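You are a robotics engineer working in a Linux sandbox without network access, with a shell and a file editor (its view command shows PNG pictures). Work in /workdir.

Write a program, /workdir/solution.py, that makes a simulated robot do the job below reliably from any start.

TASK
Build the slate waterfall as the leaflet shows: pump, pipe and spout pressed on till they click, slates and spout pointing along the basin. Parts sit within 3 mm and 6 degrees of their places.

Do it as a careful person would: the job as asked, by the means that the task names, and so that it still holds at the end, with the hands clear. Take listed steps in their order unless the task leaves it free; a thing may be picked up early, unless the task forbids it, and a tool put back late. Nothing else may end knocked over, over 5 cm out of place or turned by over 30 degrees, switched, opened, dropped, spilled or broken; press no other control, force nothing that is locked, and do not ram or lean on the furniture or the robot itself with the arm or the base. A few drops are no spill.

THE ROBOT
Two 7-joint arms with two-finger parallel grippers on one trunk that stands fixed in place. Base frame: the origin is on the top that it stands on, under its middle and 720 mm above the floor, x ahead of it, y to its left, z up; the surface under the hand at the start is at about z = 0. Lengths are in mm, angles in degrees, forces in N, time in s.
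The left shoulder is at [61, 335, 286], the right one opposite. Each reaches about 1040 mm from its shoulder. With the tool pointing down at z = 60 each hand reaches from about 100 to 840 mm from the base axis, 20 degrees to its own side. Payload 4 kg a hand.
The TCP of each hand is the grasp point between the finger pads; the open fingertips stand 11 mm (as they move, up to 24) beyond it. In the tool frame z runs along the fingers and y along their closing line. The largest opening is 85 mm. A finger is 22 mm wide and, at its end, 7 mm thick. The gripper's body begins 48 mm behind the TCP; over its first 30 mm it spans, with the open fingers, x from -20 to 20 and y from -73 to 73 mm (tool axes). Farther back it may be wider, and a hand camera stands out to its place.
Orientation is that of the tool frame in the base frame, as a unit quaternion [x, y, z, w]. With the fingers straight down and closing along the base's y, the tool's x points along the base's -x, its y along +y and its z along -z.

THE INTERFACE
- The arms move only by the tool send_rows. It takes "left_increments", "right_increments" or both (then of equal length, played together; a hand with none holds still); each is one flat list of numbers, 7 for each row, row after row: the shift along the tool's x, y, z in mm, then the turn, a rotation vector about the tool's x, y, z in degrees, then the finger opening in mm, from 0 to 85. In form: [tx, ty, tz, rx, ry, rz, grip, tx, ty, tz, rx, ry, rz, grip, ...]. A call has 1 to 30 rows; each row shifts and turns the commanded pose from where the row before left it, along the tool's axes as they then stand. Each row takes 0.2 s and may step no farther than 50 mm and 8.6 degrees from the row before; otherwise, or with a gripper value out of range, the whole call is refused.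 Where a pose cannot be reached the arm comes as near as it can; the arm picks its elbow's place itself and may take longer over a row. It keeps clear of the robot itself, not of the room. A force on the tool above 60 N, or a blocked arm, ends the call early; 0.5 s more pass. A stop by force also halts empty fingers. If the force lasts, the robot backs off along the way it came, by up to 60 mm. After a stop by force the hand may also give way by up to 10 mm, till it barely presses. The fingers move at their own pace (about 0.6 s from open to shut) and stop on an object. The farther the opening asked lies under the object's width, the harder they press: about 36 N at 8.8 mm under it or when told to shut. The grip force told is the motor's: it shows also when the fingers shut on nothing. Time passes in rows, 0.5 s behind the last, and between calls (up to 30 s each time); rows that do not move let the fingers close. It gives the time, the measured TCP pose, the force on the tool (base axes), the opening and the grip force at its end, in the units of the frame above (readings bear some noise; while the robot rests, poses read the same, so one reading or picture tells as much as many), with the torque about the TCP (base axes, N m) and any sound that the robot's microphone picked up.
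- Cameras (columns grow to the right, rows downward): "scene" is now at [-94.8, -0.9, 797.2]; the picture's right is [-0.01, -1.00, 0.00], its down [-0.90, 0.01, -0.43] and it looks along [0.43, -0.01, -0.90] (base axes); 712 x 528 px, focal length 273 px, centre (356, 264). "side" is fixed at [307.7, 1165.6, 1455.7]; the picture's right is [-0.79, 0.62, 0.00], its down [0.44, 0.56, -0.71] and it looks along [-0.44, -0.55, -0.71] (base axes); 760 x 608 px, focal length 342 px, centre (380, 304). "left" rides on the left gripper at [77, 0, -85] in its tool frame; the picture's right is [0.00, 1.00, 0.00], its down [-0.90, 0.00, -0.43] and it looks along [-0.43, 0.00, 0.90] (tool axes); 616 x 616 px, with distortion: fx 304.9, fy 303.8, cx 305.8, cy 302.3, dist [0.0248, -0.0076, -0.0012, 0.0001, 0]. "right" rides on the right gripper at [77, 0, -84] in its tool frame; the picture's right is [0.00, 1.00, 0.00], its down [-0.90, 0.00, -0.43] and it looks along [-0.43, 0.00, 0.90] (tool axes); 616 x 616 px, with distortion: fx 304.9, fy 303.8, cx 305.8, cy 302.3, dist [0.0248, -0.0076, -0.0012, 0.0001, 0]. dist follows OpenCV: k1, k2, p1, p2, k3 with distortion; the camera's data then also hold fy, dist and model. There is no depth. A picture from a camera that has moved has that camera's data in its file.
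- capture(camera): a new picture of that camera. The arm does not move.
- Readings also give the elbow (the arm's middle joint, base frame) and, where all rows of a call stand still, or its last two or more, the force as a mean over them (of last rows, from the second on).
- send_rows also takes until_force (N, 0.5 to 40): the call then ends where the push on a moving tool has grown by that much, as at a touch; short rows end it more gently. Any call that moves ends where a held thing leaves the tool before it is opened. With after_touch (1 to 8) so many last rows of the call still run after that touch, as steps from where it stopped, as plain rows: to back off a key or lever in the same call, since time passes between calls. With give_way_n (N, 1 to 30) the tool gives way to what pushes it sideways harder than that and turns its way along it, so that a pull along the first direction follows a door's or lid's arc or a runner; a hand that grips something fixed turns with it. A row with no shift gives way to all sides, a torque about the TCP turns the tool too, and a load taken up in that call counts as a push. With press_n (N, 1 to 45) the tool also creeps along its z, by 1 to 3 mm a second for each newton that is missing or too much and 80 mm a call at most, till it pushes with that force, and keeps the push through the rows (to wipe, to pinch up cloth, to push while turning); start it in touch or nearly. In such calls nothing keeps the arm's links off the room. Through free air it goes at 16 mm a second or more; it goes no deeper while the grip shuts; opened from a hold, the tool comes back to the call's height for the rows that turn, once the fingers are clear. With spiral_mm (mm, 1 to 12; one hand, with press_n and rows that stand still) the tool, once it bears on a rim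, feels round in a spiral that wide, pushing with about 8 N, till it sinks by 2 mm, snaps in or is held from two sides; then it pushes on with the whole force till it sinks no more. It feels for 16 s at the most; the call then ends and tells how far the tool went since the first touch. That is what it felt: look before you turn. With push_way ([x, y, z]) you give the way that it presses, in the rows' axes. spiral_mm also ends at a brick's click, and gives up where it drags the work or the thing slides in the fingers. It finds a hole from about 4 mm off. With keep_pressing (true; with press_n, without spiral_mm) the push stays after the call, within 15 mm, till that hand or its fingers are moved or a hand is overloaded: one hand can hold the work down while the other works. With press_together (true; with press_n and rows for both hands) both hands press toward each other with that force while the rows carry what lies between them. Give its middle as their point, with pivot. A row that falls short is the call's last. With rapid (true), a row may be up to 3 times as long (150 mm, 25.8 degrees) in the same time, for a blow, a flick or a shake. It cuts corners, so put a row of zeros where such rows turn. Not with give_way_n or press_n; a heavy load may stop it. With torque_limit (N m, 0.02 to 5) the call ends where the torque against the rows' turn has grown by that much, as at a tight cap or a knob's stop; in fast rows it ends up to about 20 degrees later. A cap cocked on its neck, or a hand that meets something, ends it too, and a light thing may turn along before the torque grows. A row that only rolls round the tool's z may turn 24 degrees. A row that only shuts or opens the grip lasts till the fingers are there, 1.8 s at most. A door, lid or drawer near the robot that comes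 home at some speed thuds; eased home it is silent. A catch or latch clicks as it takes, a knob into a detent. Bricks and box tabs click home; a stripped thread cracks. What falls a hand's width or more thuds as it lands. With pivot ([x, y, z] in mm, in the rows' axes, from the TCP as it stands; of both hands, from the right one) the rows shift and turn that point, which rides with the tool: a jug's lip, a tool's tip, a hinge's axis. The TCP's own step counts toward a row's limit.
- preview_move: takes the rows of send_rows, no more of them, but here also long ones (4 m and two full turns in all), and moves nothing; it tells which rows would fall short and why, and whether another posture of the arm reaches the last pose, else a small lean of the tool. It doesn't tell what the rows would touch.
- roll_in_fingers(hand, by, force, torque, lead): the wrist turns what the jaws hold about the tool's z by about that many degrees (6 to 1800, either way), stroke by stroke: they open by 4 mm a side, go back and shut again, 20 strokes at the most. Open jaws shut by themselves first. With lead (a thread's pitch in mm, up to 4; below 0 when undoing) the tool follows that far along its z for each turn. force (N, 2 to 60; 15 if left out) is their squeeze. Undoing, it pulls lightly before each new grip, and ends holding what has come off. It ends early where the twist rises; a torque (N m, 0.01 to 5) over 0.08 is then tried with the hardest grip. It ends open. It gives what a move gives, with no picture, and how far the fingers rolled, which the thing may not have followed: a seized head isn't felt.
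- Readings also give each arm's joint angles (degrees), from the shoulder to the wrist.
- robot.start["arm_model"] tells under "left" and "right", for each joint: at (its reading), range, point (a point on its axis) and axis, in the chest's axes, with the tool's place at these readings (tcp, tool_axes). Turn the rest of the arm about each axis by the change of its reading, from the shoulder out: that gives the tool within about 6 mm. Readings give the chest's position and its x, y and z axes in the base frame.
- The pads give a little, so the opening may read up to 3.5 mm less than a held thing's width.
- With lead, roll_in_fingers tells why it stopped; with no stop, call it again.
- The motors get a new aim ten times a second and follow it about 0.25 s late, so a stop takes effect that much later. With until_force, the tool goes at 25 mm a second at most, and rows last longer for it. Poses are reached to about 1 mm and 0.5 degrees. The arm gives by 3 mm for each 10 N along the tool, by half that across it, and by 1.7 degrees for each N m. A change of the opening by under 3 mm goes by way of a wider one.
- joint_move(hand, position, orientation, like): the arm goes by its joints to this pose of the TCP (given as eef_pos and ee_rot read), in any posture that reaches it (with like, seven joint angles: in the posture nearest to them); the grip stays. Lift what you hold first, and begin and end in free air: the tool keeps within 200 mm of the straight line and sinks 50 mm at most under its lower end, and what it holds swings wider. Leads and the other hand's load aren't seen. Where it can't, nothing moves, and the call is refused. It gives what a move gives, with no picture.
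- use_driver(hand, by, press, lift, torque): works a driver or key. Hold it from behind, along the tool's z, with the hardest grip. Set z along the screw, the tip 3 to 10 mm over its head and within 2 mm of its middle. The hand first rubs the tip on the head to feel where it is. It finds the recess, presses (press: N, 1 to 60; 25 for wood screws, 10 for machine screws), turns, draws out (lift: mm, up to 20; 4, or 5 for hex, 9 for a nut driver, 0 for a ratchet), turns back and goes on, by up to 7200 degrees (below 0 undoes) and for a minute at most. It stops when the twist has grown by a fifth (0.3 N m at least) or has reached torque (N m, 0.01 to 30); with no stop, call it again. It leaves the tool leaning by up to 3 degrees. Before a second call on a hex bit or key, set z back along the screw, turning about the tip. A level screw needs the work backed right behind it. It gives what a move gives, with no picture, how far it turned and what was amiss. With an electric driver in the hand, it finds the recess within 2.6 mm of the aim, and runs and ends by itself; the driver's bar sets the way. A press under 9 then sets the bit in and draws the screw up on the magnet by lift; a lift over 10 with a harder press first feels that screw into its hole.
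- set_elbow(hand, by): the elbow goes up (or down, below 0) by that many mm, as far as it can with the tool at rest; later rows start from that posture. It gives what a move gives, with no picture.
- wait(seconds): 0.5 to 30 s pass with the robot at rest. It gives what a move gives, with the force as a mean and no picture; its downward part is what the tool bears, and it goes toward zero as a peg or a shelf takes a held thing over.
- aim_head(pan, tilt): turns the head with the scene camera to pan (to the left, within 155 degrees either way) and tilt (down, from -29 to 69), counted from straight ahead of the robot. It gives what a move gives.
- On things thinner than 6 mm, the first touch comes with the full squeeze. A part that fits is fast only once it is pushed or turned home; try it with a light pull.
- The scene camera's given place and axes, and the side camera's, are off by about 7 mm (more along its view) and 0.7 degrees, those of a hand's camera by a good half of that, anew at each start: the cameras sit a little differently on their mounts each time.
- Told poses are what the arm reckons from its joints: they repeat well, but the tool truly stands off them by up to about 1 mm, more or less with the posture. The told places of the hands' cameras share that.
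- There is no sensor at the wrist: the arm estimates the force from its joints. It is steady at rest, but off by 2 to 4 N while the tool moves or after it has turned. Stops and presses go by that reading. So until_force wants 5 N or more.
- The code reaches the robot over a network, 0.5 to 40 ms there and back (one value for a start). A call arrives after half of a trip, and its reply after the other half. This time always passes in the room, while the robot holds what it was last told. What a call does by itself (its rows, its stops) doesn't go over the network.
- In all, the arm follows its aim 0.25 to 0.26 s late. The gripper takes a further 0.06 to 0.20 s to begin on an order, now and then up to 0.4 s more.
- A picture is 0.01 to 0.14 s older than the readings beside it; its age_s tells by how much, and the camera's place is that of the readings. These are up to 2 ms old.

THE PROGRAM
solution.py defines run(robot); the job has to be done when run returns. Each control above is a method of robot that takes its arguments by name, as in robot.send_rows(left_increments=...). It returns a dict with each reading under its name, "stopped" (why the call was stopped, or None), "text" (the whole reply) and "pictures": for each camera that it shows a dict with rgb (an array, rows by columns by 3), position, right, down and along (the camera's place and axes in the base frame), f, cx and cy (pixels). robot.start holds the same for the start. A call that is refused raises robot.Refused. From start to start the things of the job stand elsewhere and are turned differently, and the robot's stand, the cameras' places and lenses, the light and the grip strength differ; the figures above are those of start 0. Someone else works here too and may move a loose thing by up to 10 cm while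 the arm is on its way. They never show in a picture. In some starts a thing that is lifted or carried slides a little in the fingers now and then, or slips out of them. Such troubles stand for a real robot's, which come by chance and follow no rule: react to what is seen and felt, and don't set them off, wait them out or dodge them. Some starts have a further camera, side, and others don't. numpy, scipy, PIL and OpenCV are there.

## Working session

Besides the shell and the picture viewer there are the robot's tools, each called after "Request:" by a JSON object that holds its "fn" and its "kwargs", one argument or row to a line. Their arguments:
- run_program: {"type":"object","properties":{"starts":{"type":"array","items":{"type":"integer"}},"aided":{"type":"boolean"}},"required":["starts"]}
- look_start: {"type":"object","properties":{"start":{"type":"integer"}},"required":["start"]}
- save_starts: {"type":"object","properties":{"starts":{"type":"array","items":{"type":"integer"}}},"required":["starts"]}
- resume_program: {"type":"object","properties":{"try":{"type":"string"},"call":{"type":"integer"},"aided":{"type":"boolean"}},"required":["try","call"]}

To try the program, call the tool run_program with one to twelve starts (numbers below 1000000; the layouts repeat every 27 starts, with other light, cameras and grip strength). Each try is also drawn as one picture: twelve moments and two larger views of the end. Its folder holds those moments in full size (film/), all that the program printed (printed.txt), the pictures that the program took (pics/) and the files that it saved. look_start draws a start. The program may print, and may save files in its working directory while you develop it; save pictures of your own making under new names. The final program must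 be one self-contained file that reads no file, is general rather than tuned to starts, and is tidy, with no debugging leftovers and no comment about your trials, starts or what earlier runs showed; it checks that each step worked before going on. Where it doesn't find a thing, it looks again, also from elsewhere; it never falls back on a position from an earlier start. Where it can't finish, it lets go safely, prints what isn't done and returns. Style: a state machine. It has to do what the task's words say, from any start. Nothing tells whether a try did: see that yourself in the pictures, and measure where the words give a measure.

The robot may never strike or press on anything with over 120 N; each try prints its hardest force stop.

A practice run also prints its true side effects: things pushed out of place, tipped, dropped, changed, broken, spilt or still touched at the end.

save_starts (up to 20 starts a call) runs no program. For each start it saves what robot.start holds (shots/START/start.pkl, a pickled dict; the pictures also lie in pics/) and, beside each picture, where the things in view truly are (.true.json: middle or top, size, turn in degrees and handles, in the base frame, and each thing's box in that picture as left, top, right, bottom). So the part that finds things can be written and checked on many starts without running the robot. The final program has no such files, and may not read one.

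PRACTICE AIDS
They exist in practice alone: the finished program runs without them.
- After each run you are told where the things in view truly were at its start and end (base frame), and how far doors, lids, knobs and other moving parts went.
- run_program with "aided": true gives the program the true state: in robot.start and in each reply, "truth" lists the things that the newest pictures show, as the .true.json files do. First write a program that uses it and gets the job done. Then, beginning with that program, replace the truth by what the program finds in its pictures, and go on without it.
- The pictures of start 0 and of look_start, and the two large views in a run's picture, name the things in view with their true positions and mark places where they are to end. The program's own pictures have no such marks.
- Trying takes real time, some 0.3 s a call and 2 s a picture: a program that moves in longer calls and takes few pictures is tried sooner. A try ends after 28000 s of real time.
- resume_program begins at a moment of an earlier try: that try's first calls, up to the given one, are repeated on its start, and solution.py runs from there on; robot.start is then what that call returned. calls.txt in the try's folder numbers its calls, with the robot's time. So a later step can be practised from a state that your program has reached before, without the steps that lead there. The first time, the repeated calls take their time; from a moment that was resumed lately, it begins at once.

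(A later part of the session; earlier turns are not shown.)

```bash
cd /workdir; ls; ls src dev runs; wc -l src/*; cat src/00_head.py src/10_geom.py src/20_shapes.py
```

```text
dev
dump.py
dump2.py
pics
runs
shots
solution.py
src
start0
dev:
b1.py
ba.py
build.py
col.py
common.py
ed.py
exp3.py
exp4.py
explore2.py
fake.py
g1.py
g2.py
g3.py
g4.py
g5.py
layouts.py
mont.py
mount1.pkl
o0.py
o1.py
o2.py
o3.py
p1.py
par.sh
pl.py
pl2.py
q1.py
q2.py
q3.py
q4.py
q5.py
q6.py
q7.py
q8.py
r3.sh
replay.py
s1.py
s2.py
s3.py
s4.py
t1.py
t2.py
t3.py
t4.py
t5.py
t6.py
tail.py
tr.sh
truthpose.py
xlib.py

runs:
003_start1
004_start1
005_start1
006_start19
007_start34
007_start39
007_start45
007_start50
008_start19
008_start25
009_start0
009_start12

src:
00_head.py
10_geom.py
20_shapes.py
25_parts.py
30_camera.py
35_fit.py
37_find.py
40_kin.py
50_arm.py
60_plan.py
70_cell.py
80_machine.py
    22 src/00_head.py
    86 src/10_geom.py
   119 src/20_shapes.py
   233 src/25_parts.py
   128 src/30_camera.py
   134 src/35_fit.py
   209 src/37_find.py
   160 src/40_kin.py
   248 src/50_arm.py
    87 src/60_plan.py
   294 src/70_cell.py
   446 src/80_machine.py
  2166 total
"""Builds the slate waterfall of the leaflet with a two-armed robot.

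Lengths are in mm, angles in degrees, poses are 4 x 4 matrices in the robot's base frame.
"""
import itertools
import re
from dataclasses import dataclass, field, replace
from enum import Enum, auto
from functools import cache, cached_property

import cv2
import numpy as np
from scipy import ndimage
from scipy.optimize import least_squares
from scipy.sparse.csgraph import dijkstra
from scipy.spatial import ConvexHull
from scipy.spatial.transform import Rotation

HANDS = ("left", "right")
X_AXIS, Y_AXIS, Z_AXIS = np.eye(3)


# ---------------------------------------------------------------- poses

def shift(x=0.0, y=0.0, z=0.0):
    pose = np.eye(4)
    pose[:3, 3] = x, y, z
    return pose


def turn(axis, degrees):
    pose = np.eye(4)
    pose[:3, :3] = cv2.Rodrigues(unit(axis) * np.radians(degrees))[0]
    return pose


def twist(step):
    """The pose made of a shift and a rotation vector (degrees), six numbers in all."""
    pose = shift(*step[:3])
    pose[:3, :3] = cv2.Rodrigues(np.radians(np.asarray(step[3:6], float)))[0]
    return pose


def turn_vector(pose):
    return np.degrees(Rotation.from_matrix(pose[:3, :3]).as_rotvec())


def inverse(pose):
    return np.linalg.inv(pose)


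def carry(pose, points):
    return np.asarray(points, float) @ pose[:3, :3].T + pose[:3, 3]


def unit(vector):
    vector = np.asarray(vector, float)
    return vector / np.maximum(np.linalg.norm(vector, axis=-1, keepdims=True), 1e-12)


def length(vector):
    return np.linalg.norm(vector, axis=-1)


def angle_between(a, b):
    return float(np.degrees(np.arccos(np.clip(unit(a) @ unit(b), -1, 1))))


def heading(vector):
    return float(np.degrees(np.arctan2(vector[1], vector[0])))


def wrap(degrees, period=360.0):
    return (degrees + period / 2) % period - period / 2


def gap(a, b):
    """Distance and angle between two poses."""
    return float(length(a[:3, 3] - b[:3, 3])), float(length(turn_vector(inverse(a) @ b)))


def between(a, b, share):
    pose = a @ twist(np.r_[0, 0, 0, turn_vector(inverse(a) @ b) * share])
    pose[:3, 3] = a[:3, 3] + share * (b[:3, 3] - a[:3, 3])
    return pose


def swing(a, b):
    """The shortest turn that takes direction a to direction b."""
    axis = np.cross(a, b)
    return turn(axis, angle_between(a, b)) if length(axis) > 1e-9 else np.eye(4)


def about(point, rotation):
    return shift(*point) @ rotation @ shift(*-np.asarray(point, float))


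def tilt(pose):
    return angle_between(pose[:3, 2], Z_AXIS)


def levelled(pose, pivot=(0, 0, 0)):
    return about(carry(pose, pivot), swing(pose[:3, 2], Z_AXIS)) @ pose


TOOL_DOWN = np.diag([-1.0, 1.0, -1.0, 1.0])


# ---------------------------------------------------------------- shapes

def ring(radius, z, x=0.0, y=0.0, sides=32):
    angles = np.linspace(0, 2 * np.pi, sides, endpoint=False)
    return np.c_[x + radius * np.cos(angles), y + radius * np.sin(angles), np.full(sides, float(z))]


def oblong(x0, x1, y0, y1, z):
    return np.array([(x0, y0, z), (x1, y0, z), (x1, y1, z), (x0, y1, z)], float)


def block(x0, x1, y0, y1, z0, z1, bevel=0.0):
    insets = bevel * (1 - np.eye(3))
    return np.array([corner for dx, dy, dz in insets
                     for corner in itertools.product((x0 + dx, x1 - dx), (y0 + dy, y1 - dy), (z0 + dz, z1 - dz))])


def lathe(*profile):
    return np.vstack([ring(radius, z) for radius, z in profile])


def rod(start, end, radius):
    span = np.subtract(end, start)
    return carry(shift(*start) @ swing(Z_AXIS, span), lathe((radius, 0), (radius, length(span))))


def sphere_points(count):
    z, angle = np.linspace(-1, 1, count + 2)[1:-1], np.arange(count) * np.pi * (3 - np.sqrt(5))
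    return np.c_[np.sqrt(1 - z * z) * np.cos(angle), np.sqrt(1 - z * z) * np.sin(angle), z]


SIGHT_LINES = sphere_points(240)
OUTLINE, CREASE, MARK = range(3)


class Shape:
    """Convex solids with holes and dark marks, and the points along their edges that a camera can see.

    Each edge point lies between two faces. It is on the outline where just one of them faces the camera;
    creases and the borders of marks also show where both do. `sharp` tells which points are worth measuring.
    """

    def __init__(self, solids, holes=(), marks=(), spacing=2.0, creases_above=np.inf, sharp=lambda x, y, z: z == z):
        self.solids = [(np.asarray(corners, float), colour) for corners, colour in solids]
        self.colours = np.array([colour for _, colour in solids])
        self.corners = np.vstack([corners for corners, _ in self.solids])
        self.middle = (self.corners.min(axis=0) + self.corners.max(axis=0)) / 2
        self.radius = float(length(self.corners - self.middle).max())
        hulls = [ConvexHull(corners) for corners, _ in self.solids]
        self.planes = [np.unique(hull.equations.round(5), axis=0) for hull in hulls]
        edges = [edge for index, hull in enumerate(hulls) for edge in self.hull_edges(hull, index, creases_above)]
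        for loop, face, kind in [(loop, face, OUTLINE) for loop, face in holes] + [(m, Z_AXIS, MARK) for m in marks]:
            for a, b in zip(loop, np.roll(loop, -1, axis=0)):
                inward = unit(np.cross(Z_AXIS, b - a))
                edges.append((a, b, face, face if kind == MARK else inward, inward, kind, 0))
        rows = []
        for a, b, first, second, outward, kind, solid in edges:
            count = max(1, round(length(b - a) / spacing))
            rows += [(*(a + (b - a) * (i + 0.5) / count), *unit(b - a), *first, *second, *outward, kind, solid,
                      length(b - a) / count) for i in range(count)]
        rows = np.array(rows)
        buried = np.zeros(len(rows), bool)
        for index, planes in enumerate(self.planes):
            depth = (rows[:, :3] @ planes[:, :3].T + planes[:, 3]).max(axis=1)
            buried |= (depth < 0.05) & (rows[:, 16] != index) & (rows[:, 15] != MARK)
        rows = rows[~buried]
        self.points, self.tangents, self.first, self.second, self.outward = np.split(rows[:, :15], 5, axis=1)
        self.kinds, self.solid_of, self.spans = rows[:, 15].astype(int), rows[:, 16].astype(int), rows[:, 17]
        self.sharp = sharp(*self.points.T)

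    @staticmethod
    def hull_edges(hull, index, creases_above):
        normals = hull.equations[:, :3]
        for face, neighbours in enumerate(hull.neighbors):
            for opposite, other in enumerate(neighbours):
                bend = normals[face] @ normals[other]
                if other > face and bend < 1 - 1e-6:
                    a, b = hull.points[np.delete(hull.simplices[face], opposite)]
                    kind = CREASE if bend < 0.5 and min(a[2], b[2]) > creases_above else OUTLINE
                    yield a, b, normals[face], normals[other], unit(normals[face] + normals[other]), kind, index

    def hides(self, points, eye, grown=0.0, colours=None):
        """Which of the points (in the shape's frame) the solids, or those of the points' colours, hide from the eye."""
        hidden = np.zeros(len(points), bool)
        for planes, colour in zip(self.planes, self.colours):
            here = points @ planes[:, :3].T + planes[:, 3] - grown
            there = planes[:, :3] @ eye + planes[:, 3] - grown
            crossing = here / np.where(np.abs(here - there) < 1e-9, 1e-9, here - there)
            enters = np.where(here > 0, np.where(there > 0, 2.0, crossing), 0.0).max(axis=1)
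            leaves = np.where((here <= 0) & (there > 0), crossing, 1.0).min(axis=1)
            hidden |= (enters < leaves) & (True if colours is None else colours == colour)
        return hidden

    def seen_from(self, eye):
        """Indices of the edge points that show from the eye, and which of them are on the outline."""
        sight = eye - self.points
        first, second = (np.sum(sight * normals, axis=1) > 0 for normals in (self.first, self.second))
        index = np.flatnonzero((first != second) | (first & (self.kinds != OUTLINE)))
        index = index[~self.hides(self.points[index], eye, -0.05)]
        return index, (first != second)[index]

    @cached_property
    def outlines(self):
        """For each of SIGHT_LINES: points spread over the outline, the directions out of it, and their solids."""
        indices, directions = [], []
        for sight in SIGHT_LINES:
            eye = self.middle + 300 * sight
            index, outline = self.seen_from(eye)
            index = index[outline]
            across = np.cross(self.tangents[index], unit(eye - self.points[index]))
            across *= np.sign(np.sum(across * self.outward[index], axis=1))[:, None]
            open_ = ~self.hides(2 * (self.points[index] + 3 * unit(across)) - eye, eye, 0, self.colours[self.solid_of[index]])
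            reach = np.cumsum(self.spans[index] * length(across) * open_)
            chosen = np.searchsorted(reach, (np.arange(40) + 0.5) / 40 * reach[-1])
            indices.append(index[chosen])
            directions.append(unit(across[chosen]))
        return self.points[indices], np.array(directions), self.solid_of[indices]
```

```bash
cd /workdir; cat src/25_parts.py src/30_camera.py
```

```text
# ---------------------------------------------------------------- the kit

@dataclass(eq=False)
class Grip:
    tool: np.ndarray            # the tool's pose in the part's frame
    width: float
    cost: float
    fits: bool                  # whether the part can be fitted with it, not merely moved


@dataclass(eq=False)
class Part:
    name: str
    shape: Shape
    boxes: list                 # lowest and highest corners of the boxes that enclose it
    seat: np.ndarray = None     # its place in the basin's frame
    entry: float = 0.0          # the height over its seat at which it meets what guides it
    grips: list = field(default_factory=list)
    twins: tuple = (np.eye(4),)  # the turns about its upright axis that leave it looking the same
    sides: tuple = ()           # the directions, other than down, of the faces that it can rest on
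    clicks: bool = False
    reversible: bool = False    # whether it looks the same upside down
    guide: "Part" = None        # the part that it goes on or in, if not the basin
    pose: np.ndarray = None     # where it was last seen
    fitted: bool = False
    setbacks: int = 0
    failed_grasps: list = field(default_factory=list)

    @property
    def round(self):
        return len(self.twins) > 4

    @property
    def middle(self):
        return carry(self.pose, self.shape.middle)

    @property
    def threads(self):
        """Whether it goes over the top of the pipe."""
        return self.seat[2, 3] + self.entry == PIPE_TOP

    @property
    def mouth(self):
        """Where it meets its guide, in the basin's frame."""
        return np.array([PIPE_X, PIPE_Y, PIPE_TOP]) if self.threads else carry(self.seat, (0, 0, self.entry))

    @property
    def hover(self):
        """The height over its seat at which it is clear of its guide and of the basin's rim."""
        return max(self.entry, RIM - self.seat[2, 3]) + 18

    @cached_property
    def possible_grips(self):
        """The grips that leave the part itself clear of the hand, the cheapest first."""
        boxes = Boxes([(np.eye(4), *box) for box in self.boxes])
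        return sorted((grip for grip in self.grips if boxes.clearance(*placed_balls([grip.tool], hand_balls(grip.width + 10))) > 0),
                      key=lambda grip: grip.cost)

    def obstacles(self):
        return [(self.pose, low, high) for low, high in self.boxes]

    def balls(self):
        """Balls over the surface of its boxes."""
        balls = []
        for low, high in self.boxes:
            spans = [np.linspace(a + 2, b - 2, int((b - a) / 18) + 2) for a, b in zip(low, high)]
            balls += grid(*spans, 2.5)
        return np.array(balls)

    def nearest_twin(self, pose, wanted):
        """The pose that looks like the given one and is turned most nearly as the wanted one."""
        if self.round:
            return pose @ turn(Z_AXIS, heading(pose[:3, :3].T @ wanted[:3, 0]))
        return min((pose @ twin for twin in self.twins), key=lambda twin: gap(twin, wanted)[1])

    def misplacement(self, pose, wanted):
        """How far its middle is from where the wanted pose puts it, and by what angle it is turned from that."""
        middle = shift(*self.shape.middle)
        return gap(self.nearest_twin(pose, wanted) @ middle, wanted @ middle)


def grid(xs, ys, zs, radius):
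    return [(x, y, z, radius) for x in xs for y in ys for z in zs]


def spins(count):
    return tuple(turn(Z_AXIS, 360 * i / count) for i in range(count))


def grips(point, width, depths, headings=(0,), cost=0.0, fitting_lean=-1, most_lean=170, sideways=(0,)):
    """Grips that lean about their closing line, with the fingertips beyond the point by one of the depths."""
    return [Grip(shift(*point) @ turn(Z_AXIS, angle) @ turn(Y_AXIS, lean) @ TOOL_DOWN @ shift(side, 0, depth - fingertip(width)),
                 width, cost + min((lean / 30) ** 2, 2 + abs(lean) / 50) + 1.5 * rank + abs(side) / 4, abs(lean) <= fitting_lean)
            for angle in headings for lean in range(-most_lean, most_lean + 1, 10) for rank, depth in enumerate(depths)
            for side in sideways]


PIPE_X, PIPE_Y = -55.0, 18.0
FLOOR, LEDGE, RIM, PLINTH, PIPE_TOP = 8.0, 48.0, 56.0, 71.0, 165.0
POT_HOLES = ((-58.0, -40.0), (62.0, -40.0))


def make_basin():
    walls = [((-98, 66.5, 0), (98, 73, RIM)), ((-98, -73, 0), (98, -66.5, RIM)), ((96.5, -68, 0), (103, 68, RIM)),
             ((-103, -68, 0), (-96.5, 68, RIM)), ((-97, -67, 0), (97, 67, FLOOR - 0.2))]
    ledges = [((-103, 61, 0), (103, 73, LEDGE)), ((-103, -73, 0), (103, -61, LEDGE)),
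              ((91, -73, 0), (103, 73, LEDGE)), ((-103, -73, 0), (-91, 73, LEDGE))]
    pockets = [(-84.7, -78.7, -6.5, 42.5), (-31.3, -24.6, -6.5, 42.5), (0.6, 6.6, -6.5, 42.5), (-84.7, -24.6, -6.5, 0.3),
               (-84.7, -24.6, 35.7, 42.5), (-24.6, 6.6, -6.5, -0.6), (-24.6, 6.6, 36.6, 42.5)]
    solids = [(block(*np.ravel(wall, "F")), "basin") for wall in walls]
    solids += [(block(*bar, FLOOR, 16), "slate") for bar in pockets]
    shape = Shape(solids, spacing=3.5, creases_above=50, sharp=lambda x, y, z: (z > RIM - 1) | ((abs(x) < 90) & (abs(y) < 60)))
    return Part("basin", shape, walls + ledges + [((-85, -7, 0), (7, 43, 16))], np.eye(4), fitted=True)


def make_pump():
    shape = Shape([(block(-23, 23, -17, 17, 0, 28, bevel=1.2), "pump"), (lathe((4, 28), (4, 38), (3.3, 40.4)), "pump")])
    holds = (grips((0, 0, 20), 34, (8, 5), fitting_lean=60) + grips((0, 0, 20), 34, (3,), cost=2, sideways=(-16, 0, 16))
             + grips((0, 0, 18), 46, (6, 0), (90,), 0.5, sideways=(-12, 0, 12))
             + grips((0, 0, 35), 8, (5, 2), range(0, 180, 15), 3, most_lean=50, sideways=(-6, 0, 6)))
    return Part("pump", shape, [((-23, -17, 0), (23, 17, 28)), ((-4, -4, 28), (4, 4, 40))], shift(PIPE_X, PIPE_Y, FLOOR),
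                8, holds, spins(2), (X_AXIS, -X_AXIS, Y_AXIS, -Y_AXIS), clicks=True)


def make_filter():
    shape = Shape([(block(-12, 12, -18, 18, -17, 17), "filter")], creases_above=-99)
    holds = (grips((0, 0, 7), 36, (10, 6), fitting_lean=60) + grips((0, 0, 0), 36, (5, -3), sideways=(-9, 0, 9))
             + grips((0, 0, 0), 24, (4, -4), (90,), sideways=(-12, 0, 12)))
    return Part("filter block", shape, [((-12, -18, -17), (12, 18, 17))], shift(-12, PIPE_Y, FLOOR + 17), 8, holds,
                spins(2), (X_AXIS, -X_AXIS, Y_AXIS, -Y_AXIS), reversible=True)


def make_pipe():
    shape = Shape([(lathe((7, 0), (7, 129)), "pipe")], marks=[ring(4.4, 129)])
    return Part("pipe", shape, [((-7, -7, 0), (7, 7, 129))], shift(PIPE_X, PIPE_Y, FLOOR + 28), 12.5,
                grips((0, 0, 100), 14, (17, 2, -3), fitting_lean=80, most_lean=80), spins(24), clicks=True, reversible=True)


def make_grate():
    slots = [(x, -40) for x in range(-29, 35, 9)] + [(x, y) for x in range(45, 91, 9) for y in (0, 24, 48)]
    marks = [oblong(x - 2, x + 2, y - 9, y + 9, 5) for x, y in slots] + [ring(9, 23, PIPE_X, PIPE_Y)]
    holes = [(ring(16.5, z, x, y), face) for x, y in POT_HOLES for z, face in ((5, Z_AXIS), (0, -Z_AXIS))]
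    boxes = [((-96, -66, 0), (96, 66, 5)), ((-72, 1, 5), (38, 35, 23))]
    shape = Shape([(block(*np.ravel(box, "F")), "grate") for box in boxes], holes, marks, spacing=4.5)
    return Part("grate", shape, boxes, shift(z=LEDGE), PIPE_TOP - LEDGE,
                grips((-4, PIPE_Y, 17), 34, (9.5, 6, 2), fitting_lean=60, most_lean=60))


def make_slate(name, outline, width, thickness, wedge_end, level):
    top = np.c_[outline, np.full(len(outline), thickness)]
    bend = (12 + wedge_end) / 2
    wedge = [(12, -1.3), (bend, -4.5), (wedge_end, -5.5), (wedge_end, 5.5), (bend, 4.5), (12, 1.3)]
    marks = [ring(8, thickness), np.c_[wedge, np.full(6, thickness)]]
    waist = (top + 0.7 * unit(top - top.mean(axis=0))) * [1, 1, 0.5]
    shape = Shape([(np.vstack([top, waist, top * [1, 1, 0]]), "slate")], marks=marks, creases_above=1)
    point = (shape.middle[0] - 3, 0, thickness / 2 + 1)
    holds = grips(point, width, (7.5, 4, 0), fitting_lean=60) + grips(point, width, (6, 0), (0, 180), sideways=(-14, 0, 14))
    if np.ptp(top[:, 0]) < 72:
        holds += grips(shape.middle, 69.5, (6, 1), (97, -83), 2, most_lean=60)
    return Part(name, shape, [(shape.corners.min(axis=0), shape.corners.max(axis=0))], shift(PIPE_X, PIPE_Y, level),
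                PIPE_TOP - level, holds, sides=(-X_AXIS,))


def make_spout():
    shape = Shape([(lathe((11, 0), (11, 26), (9, 28)), "brass"), (rod((0, 0, 20.3), (28, 0, 20.3), 4.1), "brass"),
                   (rod((26.4, 0, 21.8), (36.2, 0, 12.8), 4.1), "brass")], spacing=1.5)
    holds = (grips((0, 0, 16), 22, (11, 5), (0, 180), fitting_lean=60)
             + grips((0, 0, 16), 22, (8,), (-25, 25, 155, 205), 1, fitting_lean=60, most_lean=60)
             + grips((0, 0, 16), 22, (7, 0), range(0, 360, 15), 1.5, most_lean=60, sideways=(-6, 0, 6))
             + grips((27, 0, 20), 8, (7, 4), (0, 180), 3, most_lean=60) + grips((14, 0, 15), 50, (1,), (-90, 90), 2))
    return Part("spout", shape, [((-11, -11, 0), (11, 11, 28)), ((11, -4, 10), (39, 4, 25))],
                shift(PIPE_X, PIPE_Y, PIPE_TOP - 12), 12, holds, sides=(Y_AXIS, -Y_AXIS), clicks=True)


def make_fern(name, hole):
    fronds = np.vstack([ring(radius, z, sides=8) for radius, z in ((8, 50), (16, 72), (7, 91))])
    shape = Shape([(lathe((12.3, 0), (16.2, 25.5)), "pot"), (lathe((19.4, 25.5), (19.4, 40)), "pot"), (fronds, "leaf")],
                  marks=[ring(17, 40)], sharp=lambda x, y, z: z < 41)
    boxes = [((-size, -size, low), (size, size, high)) for size, low, high in ((14, 0, 25), (18, 25, 40), (14, 40, 78), (6, 78, 91))]
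    holds = grips((0, 0, 33), 39, (7, 4), fitting_lean=70, most_lean=120)
    return Part(name, shape, boxes, shift(*hole, 27), 26, holds, spins(24), (unit((1, 0, -0.28)),))


def make_kit():
    """The parts in the order of the leaflet."""
    long_outline = [(-21.7, 8.5), (-21.1, -11.7), (-11.7, -26.5), (31.6, -27.3), (80.1, -26.7), (107.8, -10.4), (108.1, 6.4),
                    (89.1, 24.2), (49.6, 27.7), (-10, 27)]
    medium_outline = [(-21.6, 8.5), (-21, -11.5), (-11.3, -22.7), (23.2, -24.2), (55.7, -23.7), (72.4, -10.6), (76.9, 4.3),
                      (61.5, 20.9), (34, 24.4), (-10, 23.7)]
    short_outline = [(-23, 8.9), (-20.6, -11.4), (-11.4, -20.2), (13.4, -20.7), (32.5, -20.4), (40.9, -10.7), (45.4, 4.2),
                     (36, 17.8), (20.2, 21.9), (-10, 20.9)]
    pump, pipe, grate = make_pump(), make_pipe(), make_grate()
    stack = [make_slate("long slate", long_outline, 56, 20, 108, PLINTH),
             make_slate("medium slate", medium_outline, 50, 22, 74, PLINTH + 20),
             make_slate("short slate", short_outline, 44, 22, 42, PLINTH + 42), make_spout()]
    ferns = [make_fern("first fern", POT_HOLES[0]), make_fern("second fern", POT_HOLES[1])]
    for guide, parts in ((pump, [pipe]), (pipe, [grate, *stack]), (grate, ferns)):
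        for part in parts:
            part.guide = guide
    return [pump, make_filter(), pipe, grate, *stack, *ferns]


# The board's frame has its origin in the middle of its top, x toward the pot rack and y toward the wall.
BOARD = ((-425, -140, -10), (425, 140, 0))
RACK = ((351, -90, 0), (399, 50, 22))
SUPPORTS = (BOARD,
            ((-473, -430, -60), (474, 375, -10)),        # bench
            ((-2000, -330, -700), (-473, 380, 152)),     # counter beside the bench
            ((474, -1000, -60), (2000, 380, 30)))        # table beside the bench
SURROUNDINGS = (RACK,
                ((282, 82, 0), (294, 94, 13)),           # peg for the spout
                ((-394, -79, 0), (-386, -71, 30)),       # peg for the pipe
                ((-535, 70, 560), (370, 380, 660)),      # shelf over the bench
                ((450, 190, 540), (2000, 380, 1100)),    # shelf over the table
                ((-2000, 370, -700), (2000, 600, 2000)),  # wall
                ((-2000, -330, 150), (-550, 380, 220)),  # what stands on the counter
                ((700, -200, 30), (2000, 380, 250)))     # what stands on the table
BOARD_SHAPE = Shape([(block(*np.ravel(BOARD, "F")), "board")], spacing=8, creases_above=-1, sharp=lambda x, y, z: z > -1)
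RACK_SHAPE = Shape([(block(*np.ravel(RACK, "F")), "rack")])
LEAFLET_ZONE = (shift(0, 156, -10) @ turn(X_AXIS, -30), (-465, 0, 0), (465, 200, 310))

# In the base frame: the robot's trunk, and all that lies outside its own space while the room is not yet known.
TRUNK = (np.eye(4), (-110, -55, 0), (55, 55, 900))
UNKNOWN_ROOM = [(np.eye(4), low, high) for low, high in (
    ((150, -900, -100), (900, 900, 150)), ((370, -900, 560), (900, 900, 900)),
    ((230, 410, 520), (900, 900, 900)), ((230, -900, 520), (900, -410, 900)))]


def furniture(board, padding=0):
    boxes = [(board, *box) for box in SUPPORTS + SURROUNDINGS] + [(board @ LEAFLET_ZONE[0], *LEAFLET_ZONE[1:])]
    return [(*box, padding) for box in boxes]


# ---------------------------------------------------------------- pictures

# Colours relative to the board's, as log(red / green), log(green / blue) and log(green): mean and spread.
PALETTE = (("board", (0.00, 0.01, -0.1), (0.03, 0.05, 0.35)),
           ("bench", (0.035, -0.08, -0.6), (0.03, 0.045, 0.42)),
           ("bench", (0.10, -0.03, -1.15), (0.04, 0.06, 0.35)),
           ("rack", (0.145, 0.08, -0.35), (0.035, 0.07, 0.3)),
           ("table", (0.49, 0.42, -0.45), (0.05, 0.13, 0.3)),
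           ("basin", (-0.14, -0.19, 0.0), (0.035, 0.06, 0.35)),
           ("basin", (-0.09, -0.10, -0.35), (0.025, 0.06, 0.3)),
           ("grate", (-0.26, -0.24, -0.8), (0.03, 0.05, 0.5)),
           ("slate", (-0.235, -0.37, -0.45), (0.035, 0.045, 0.35)),
           ("slate", (-0.21, -0.31, -1.2), (0.05, 0.09, 0.5)),
           ("pump", (-0.17, -0.32, -1.2), (0.04, 0.06, 0.4)),
           ("pump", (-0.07, -0.13, -2.0), (0.08, 0.15, 0.42)),
           ("filter", (-0.80, -0.70, -0.5), (0.15, 0.15, 0.6)),
           ("brass", (0.03, 0.32, 0.0), (0.06, 0.11, 0.3)),
           ("brass", (0.12, 0.52, -0.4), (0.05, 0.13, 0.45)),
           ("brass", (0.25, 0.95, -0.8), (0.08, 0.3, 0.5)),
           ("pot", (0.45, 0.13, -0.85), (0.06, 0.07, 0.45)),
           ("pot", (0.56, 0.32, -1.4), (0.05, 0.09, 0.4)),
           ("soil", (0.20, 0.02, -1.4), (0.05, 0.07, 0.4)),
           ("pipe", (0.61, 0.80, -1.25), (0.05, 0.18, 0.4)),
           ("pipe", (0.44, 0.40, -1.05), (0.08, 0.11, 0.4)),
           ("leaf", (-0.50, 0.75, -0.8), (0.17, 0.4, 0.7)))
LOOK_ALIKES = {"slate": (("pump", 0.7), ("grate", 0.3)), "pump": (("slate", 0.6), ("grate", 0.2)),
               "grate": (("pump", 0.6), ("slate", 0.5)), "pot": (("soil", 0.4), ("leaf", 0.4)), "pipe": (("table", 0.4),)}
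TO_TONES = np.array([[1, 0, 0], [-1, 1, 1], [0, -1, 0]], np.float32)


class Mount:
    """How a camera truly sits relative to its told place, and how it renders the board's colour."""

    def __init__(self):
        self.error = np.eye(4)
        self.white = None
        self.calibrated = False


class View:
    """One picture with its camera."""

    def __init__(self, picture, mount, in_front=()):
        self.rgb = np.asarray(picture["rgb"], np.uint8)
        self.height, self.width = self.rgb.shape[:2]
        self.mount = mount
        self.told = shift(*picture["position"])
        axes = np.array([picture["right"], picture["down"], picture["along"]], float).T
        self.told[:3, :3] = Rotation.from_matrix(axes).as_matrix()
        self.focal = np.array([picture["f"], picture.get("fy", picture["f"])], float)
        self.centre = np.array([picture["cx"], picture["cy"]], float)
        self.distortion = np.array(picture.get("dist", np.zeros(5)), float)
        self.in_front = in_front
        self.blocked = self.covered()
        self.shares = None

    def log_colours(self):
        return np.log(cv2.GaussianBlur(self.rgb.astype(np.float32), (0, 0), 0.7) + 4)

    def share(self, colour):
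        """For each pixel, how likely it is to show that colour, from 0 to 255."""
        if self.shares is None:
            logs = self.log_colours()
            tones = np.moveaxis((logs - self.mount.white.astype(np.float32)) @ TO_TONES, -1, 0).copy()
            red, green, blue = np.moveaxis(1.5 * np.exp(-2 * logs), -1, 0)
            grain, likelihood = (red + green, green + blue, green), {}
            for name, means, spreads in PALETTE:
                variances = [noise + spread ** 2 for noise, spread in zip(grain, spreads)]
                distance = sum((tone - mean) ** 2 / variance for tone, mean, variance in zip(tones, means, variances))
                density = (1 + distance / 10) ** -6.5 / np.sqrt(variances[0] * variances[1] * variances[2])
                likelihood[name] = likelihood.get(name, 0) + density
            total = sum(likelihood.values()) + 0.02
            likelihood = {name: density + sum(part * likelihood[other] for other, part in LOOK_ALIKES.get(name, ()))
                          for name, density in likelihood.items()}
            self.shares = {name: (255 * density / total).astype(np.uint8) for name, density in likelihood.items()}
        return self.shares[colour]

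    def covered(self):
        """The part of the picture that the convex bodies in front of everything else take up."""
        mask = np.zeros((self.height, self.width), np.uint8)
        for corners in self.in_front:
            local = carry(inverse(self.pose), corners)
            if local[:, 2].min() > 0:
                outline = cv2.convexHull(self.pixels(local).round().astype(np.int32))
                cv2.fillConvexPoly(mask, outline, 1)
                cv2.polylines(mask, [outline], True, 1, 5)
        return mask

    @property
    def pose(self):
        return self.told @ self.mount.error

    @property
    def eye(self):
        return self.pose[:3, 3]

    def pixels(self, local):
        flat = np.clip(local[..., :2] / np.maximum(local[..., 2:], 1.0), -20, 20)
        x, y = np.moveaxis(np.clip(flat, -1.5, 1.5), -1, 0)
        k1, k2, p1, p2, k3 = self.distortion
        r2 = np.minimum(x * x + y * y, 2.5)
        radial = 1 + r2 * (k1 + r2 * (k2 + r2 * k3))
        skew = np.stack([2 * p1 * x * y + p2 * (r2 + 2 * x * x), p1 * (r2 + 2 * y * y) + 2 * p2 * x * y], axis=-1)
        return (flat * radial[..., None] + skew) * self.focal + self.centre

    def project(self, points):
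        return self.pixels(carry(inverse(self.pose), points))

    def rays(self, pixels):
        flat = (np.asarray(pixels, float).reshape(-1, 1, 2) - self.centre) / self.focal
        flat = cv2.undistortPoints(flat, np.eye(3), self.distortion)[:, 0]
        return unit(np.c_[flat, np.ones(len(flat))] @ self.pose[:3, :3].T)

    def on_level(self, pixels, z):
        rays = self.rays(pixels)
        return self.eye + rays * ((z - self.eye[2]) / np.minimum(rays[:, 2:], -1e-3))

    def shows(self, pixels, border=3):
        column, row = np.moveaxis(np.round(pixels).astype(int), -1, 0)
        inside = (column >= border) & (column < self.width - border) & (row >= border) & (row < self.height - border)
        return inside & (self.blocked[row.clip(0, self.height - 1), column.clip(0, self.width - 1)] == 0)


def sample(image, pixels):
    pixels = pixels.astype(np.float32)
    return cv2.remap(image, pixels[..., 0], pixels[..., 1], cv2.INTER_LINEAR, borderMode=cv2.BORDER_REPLICATE)
```

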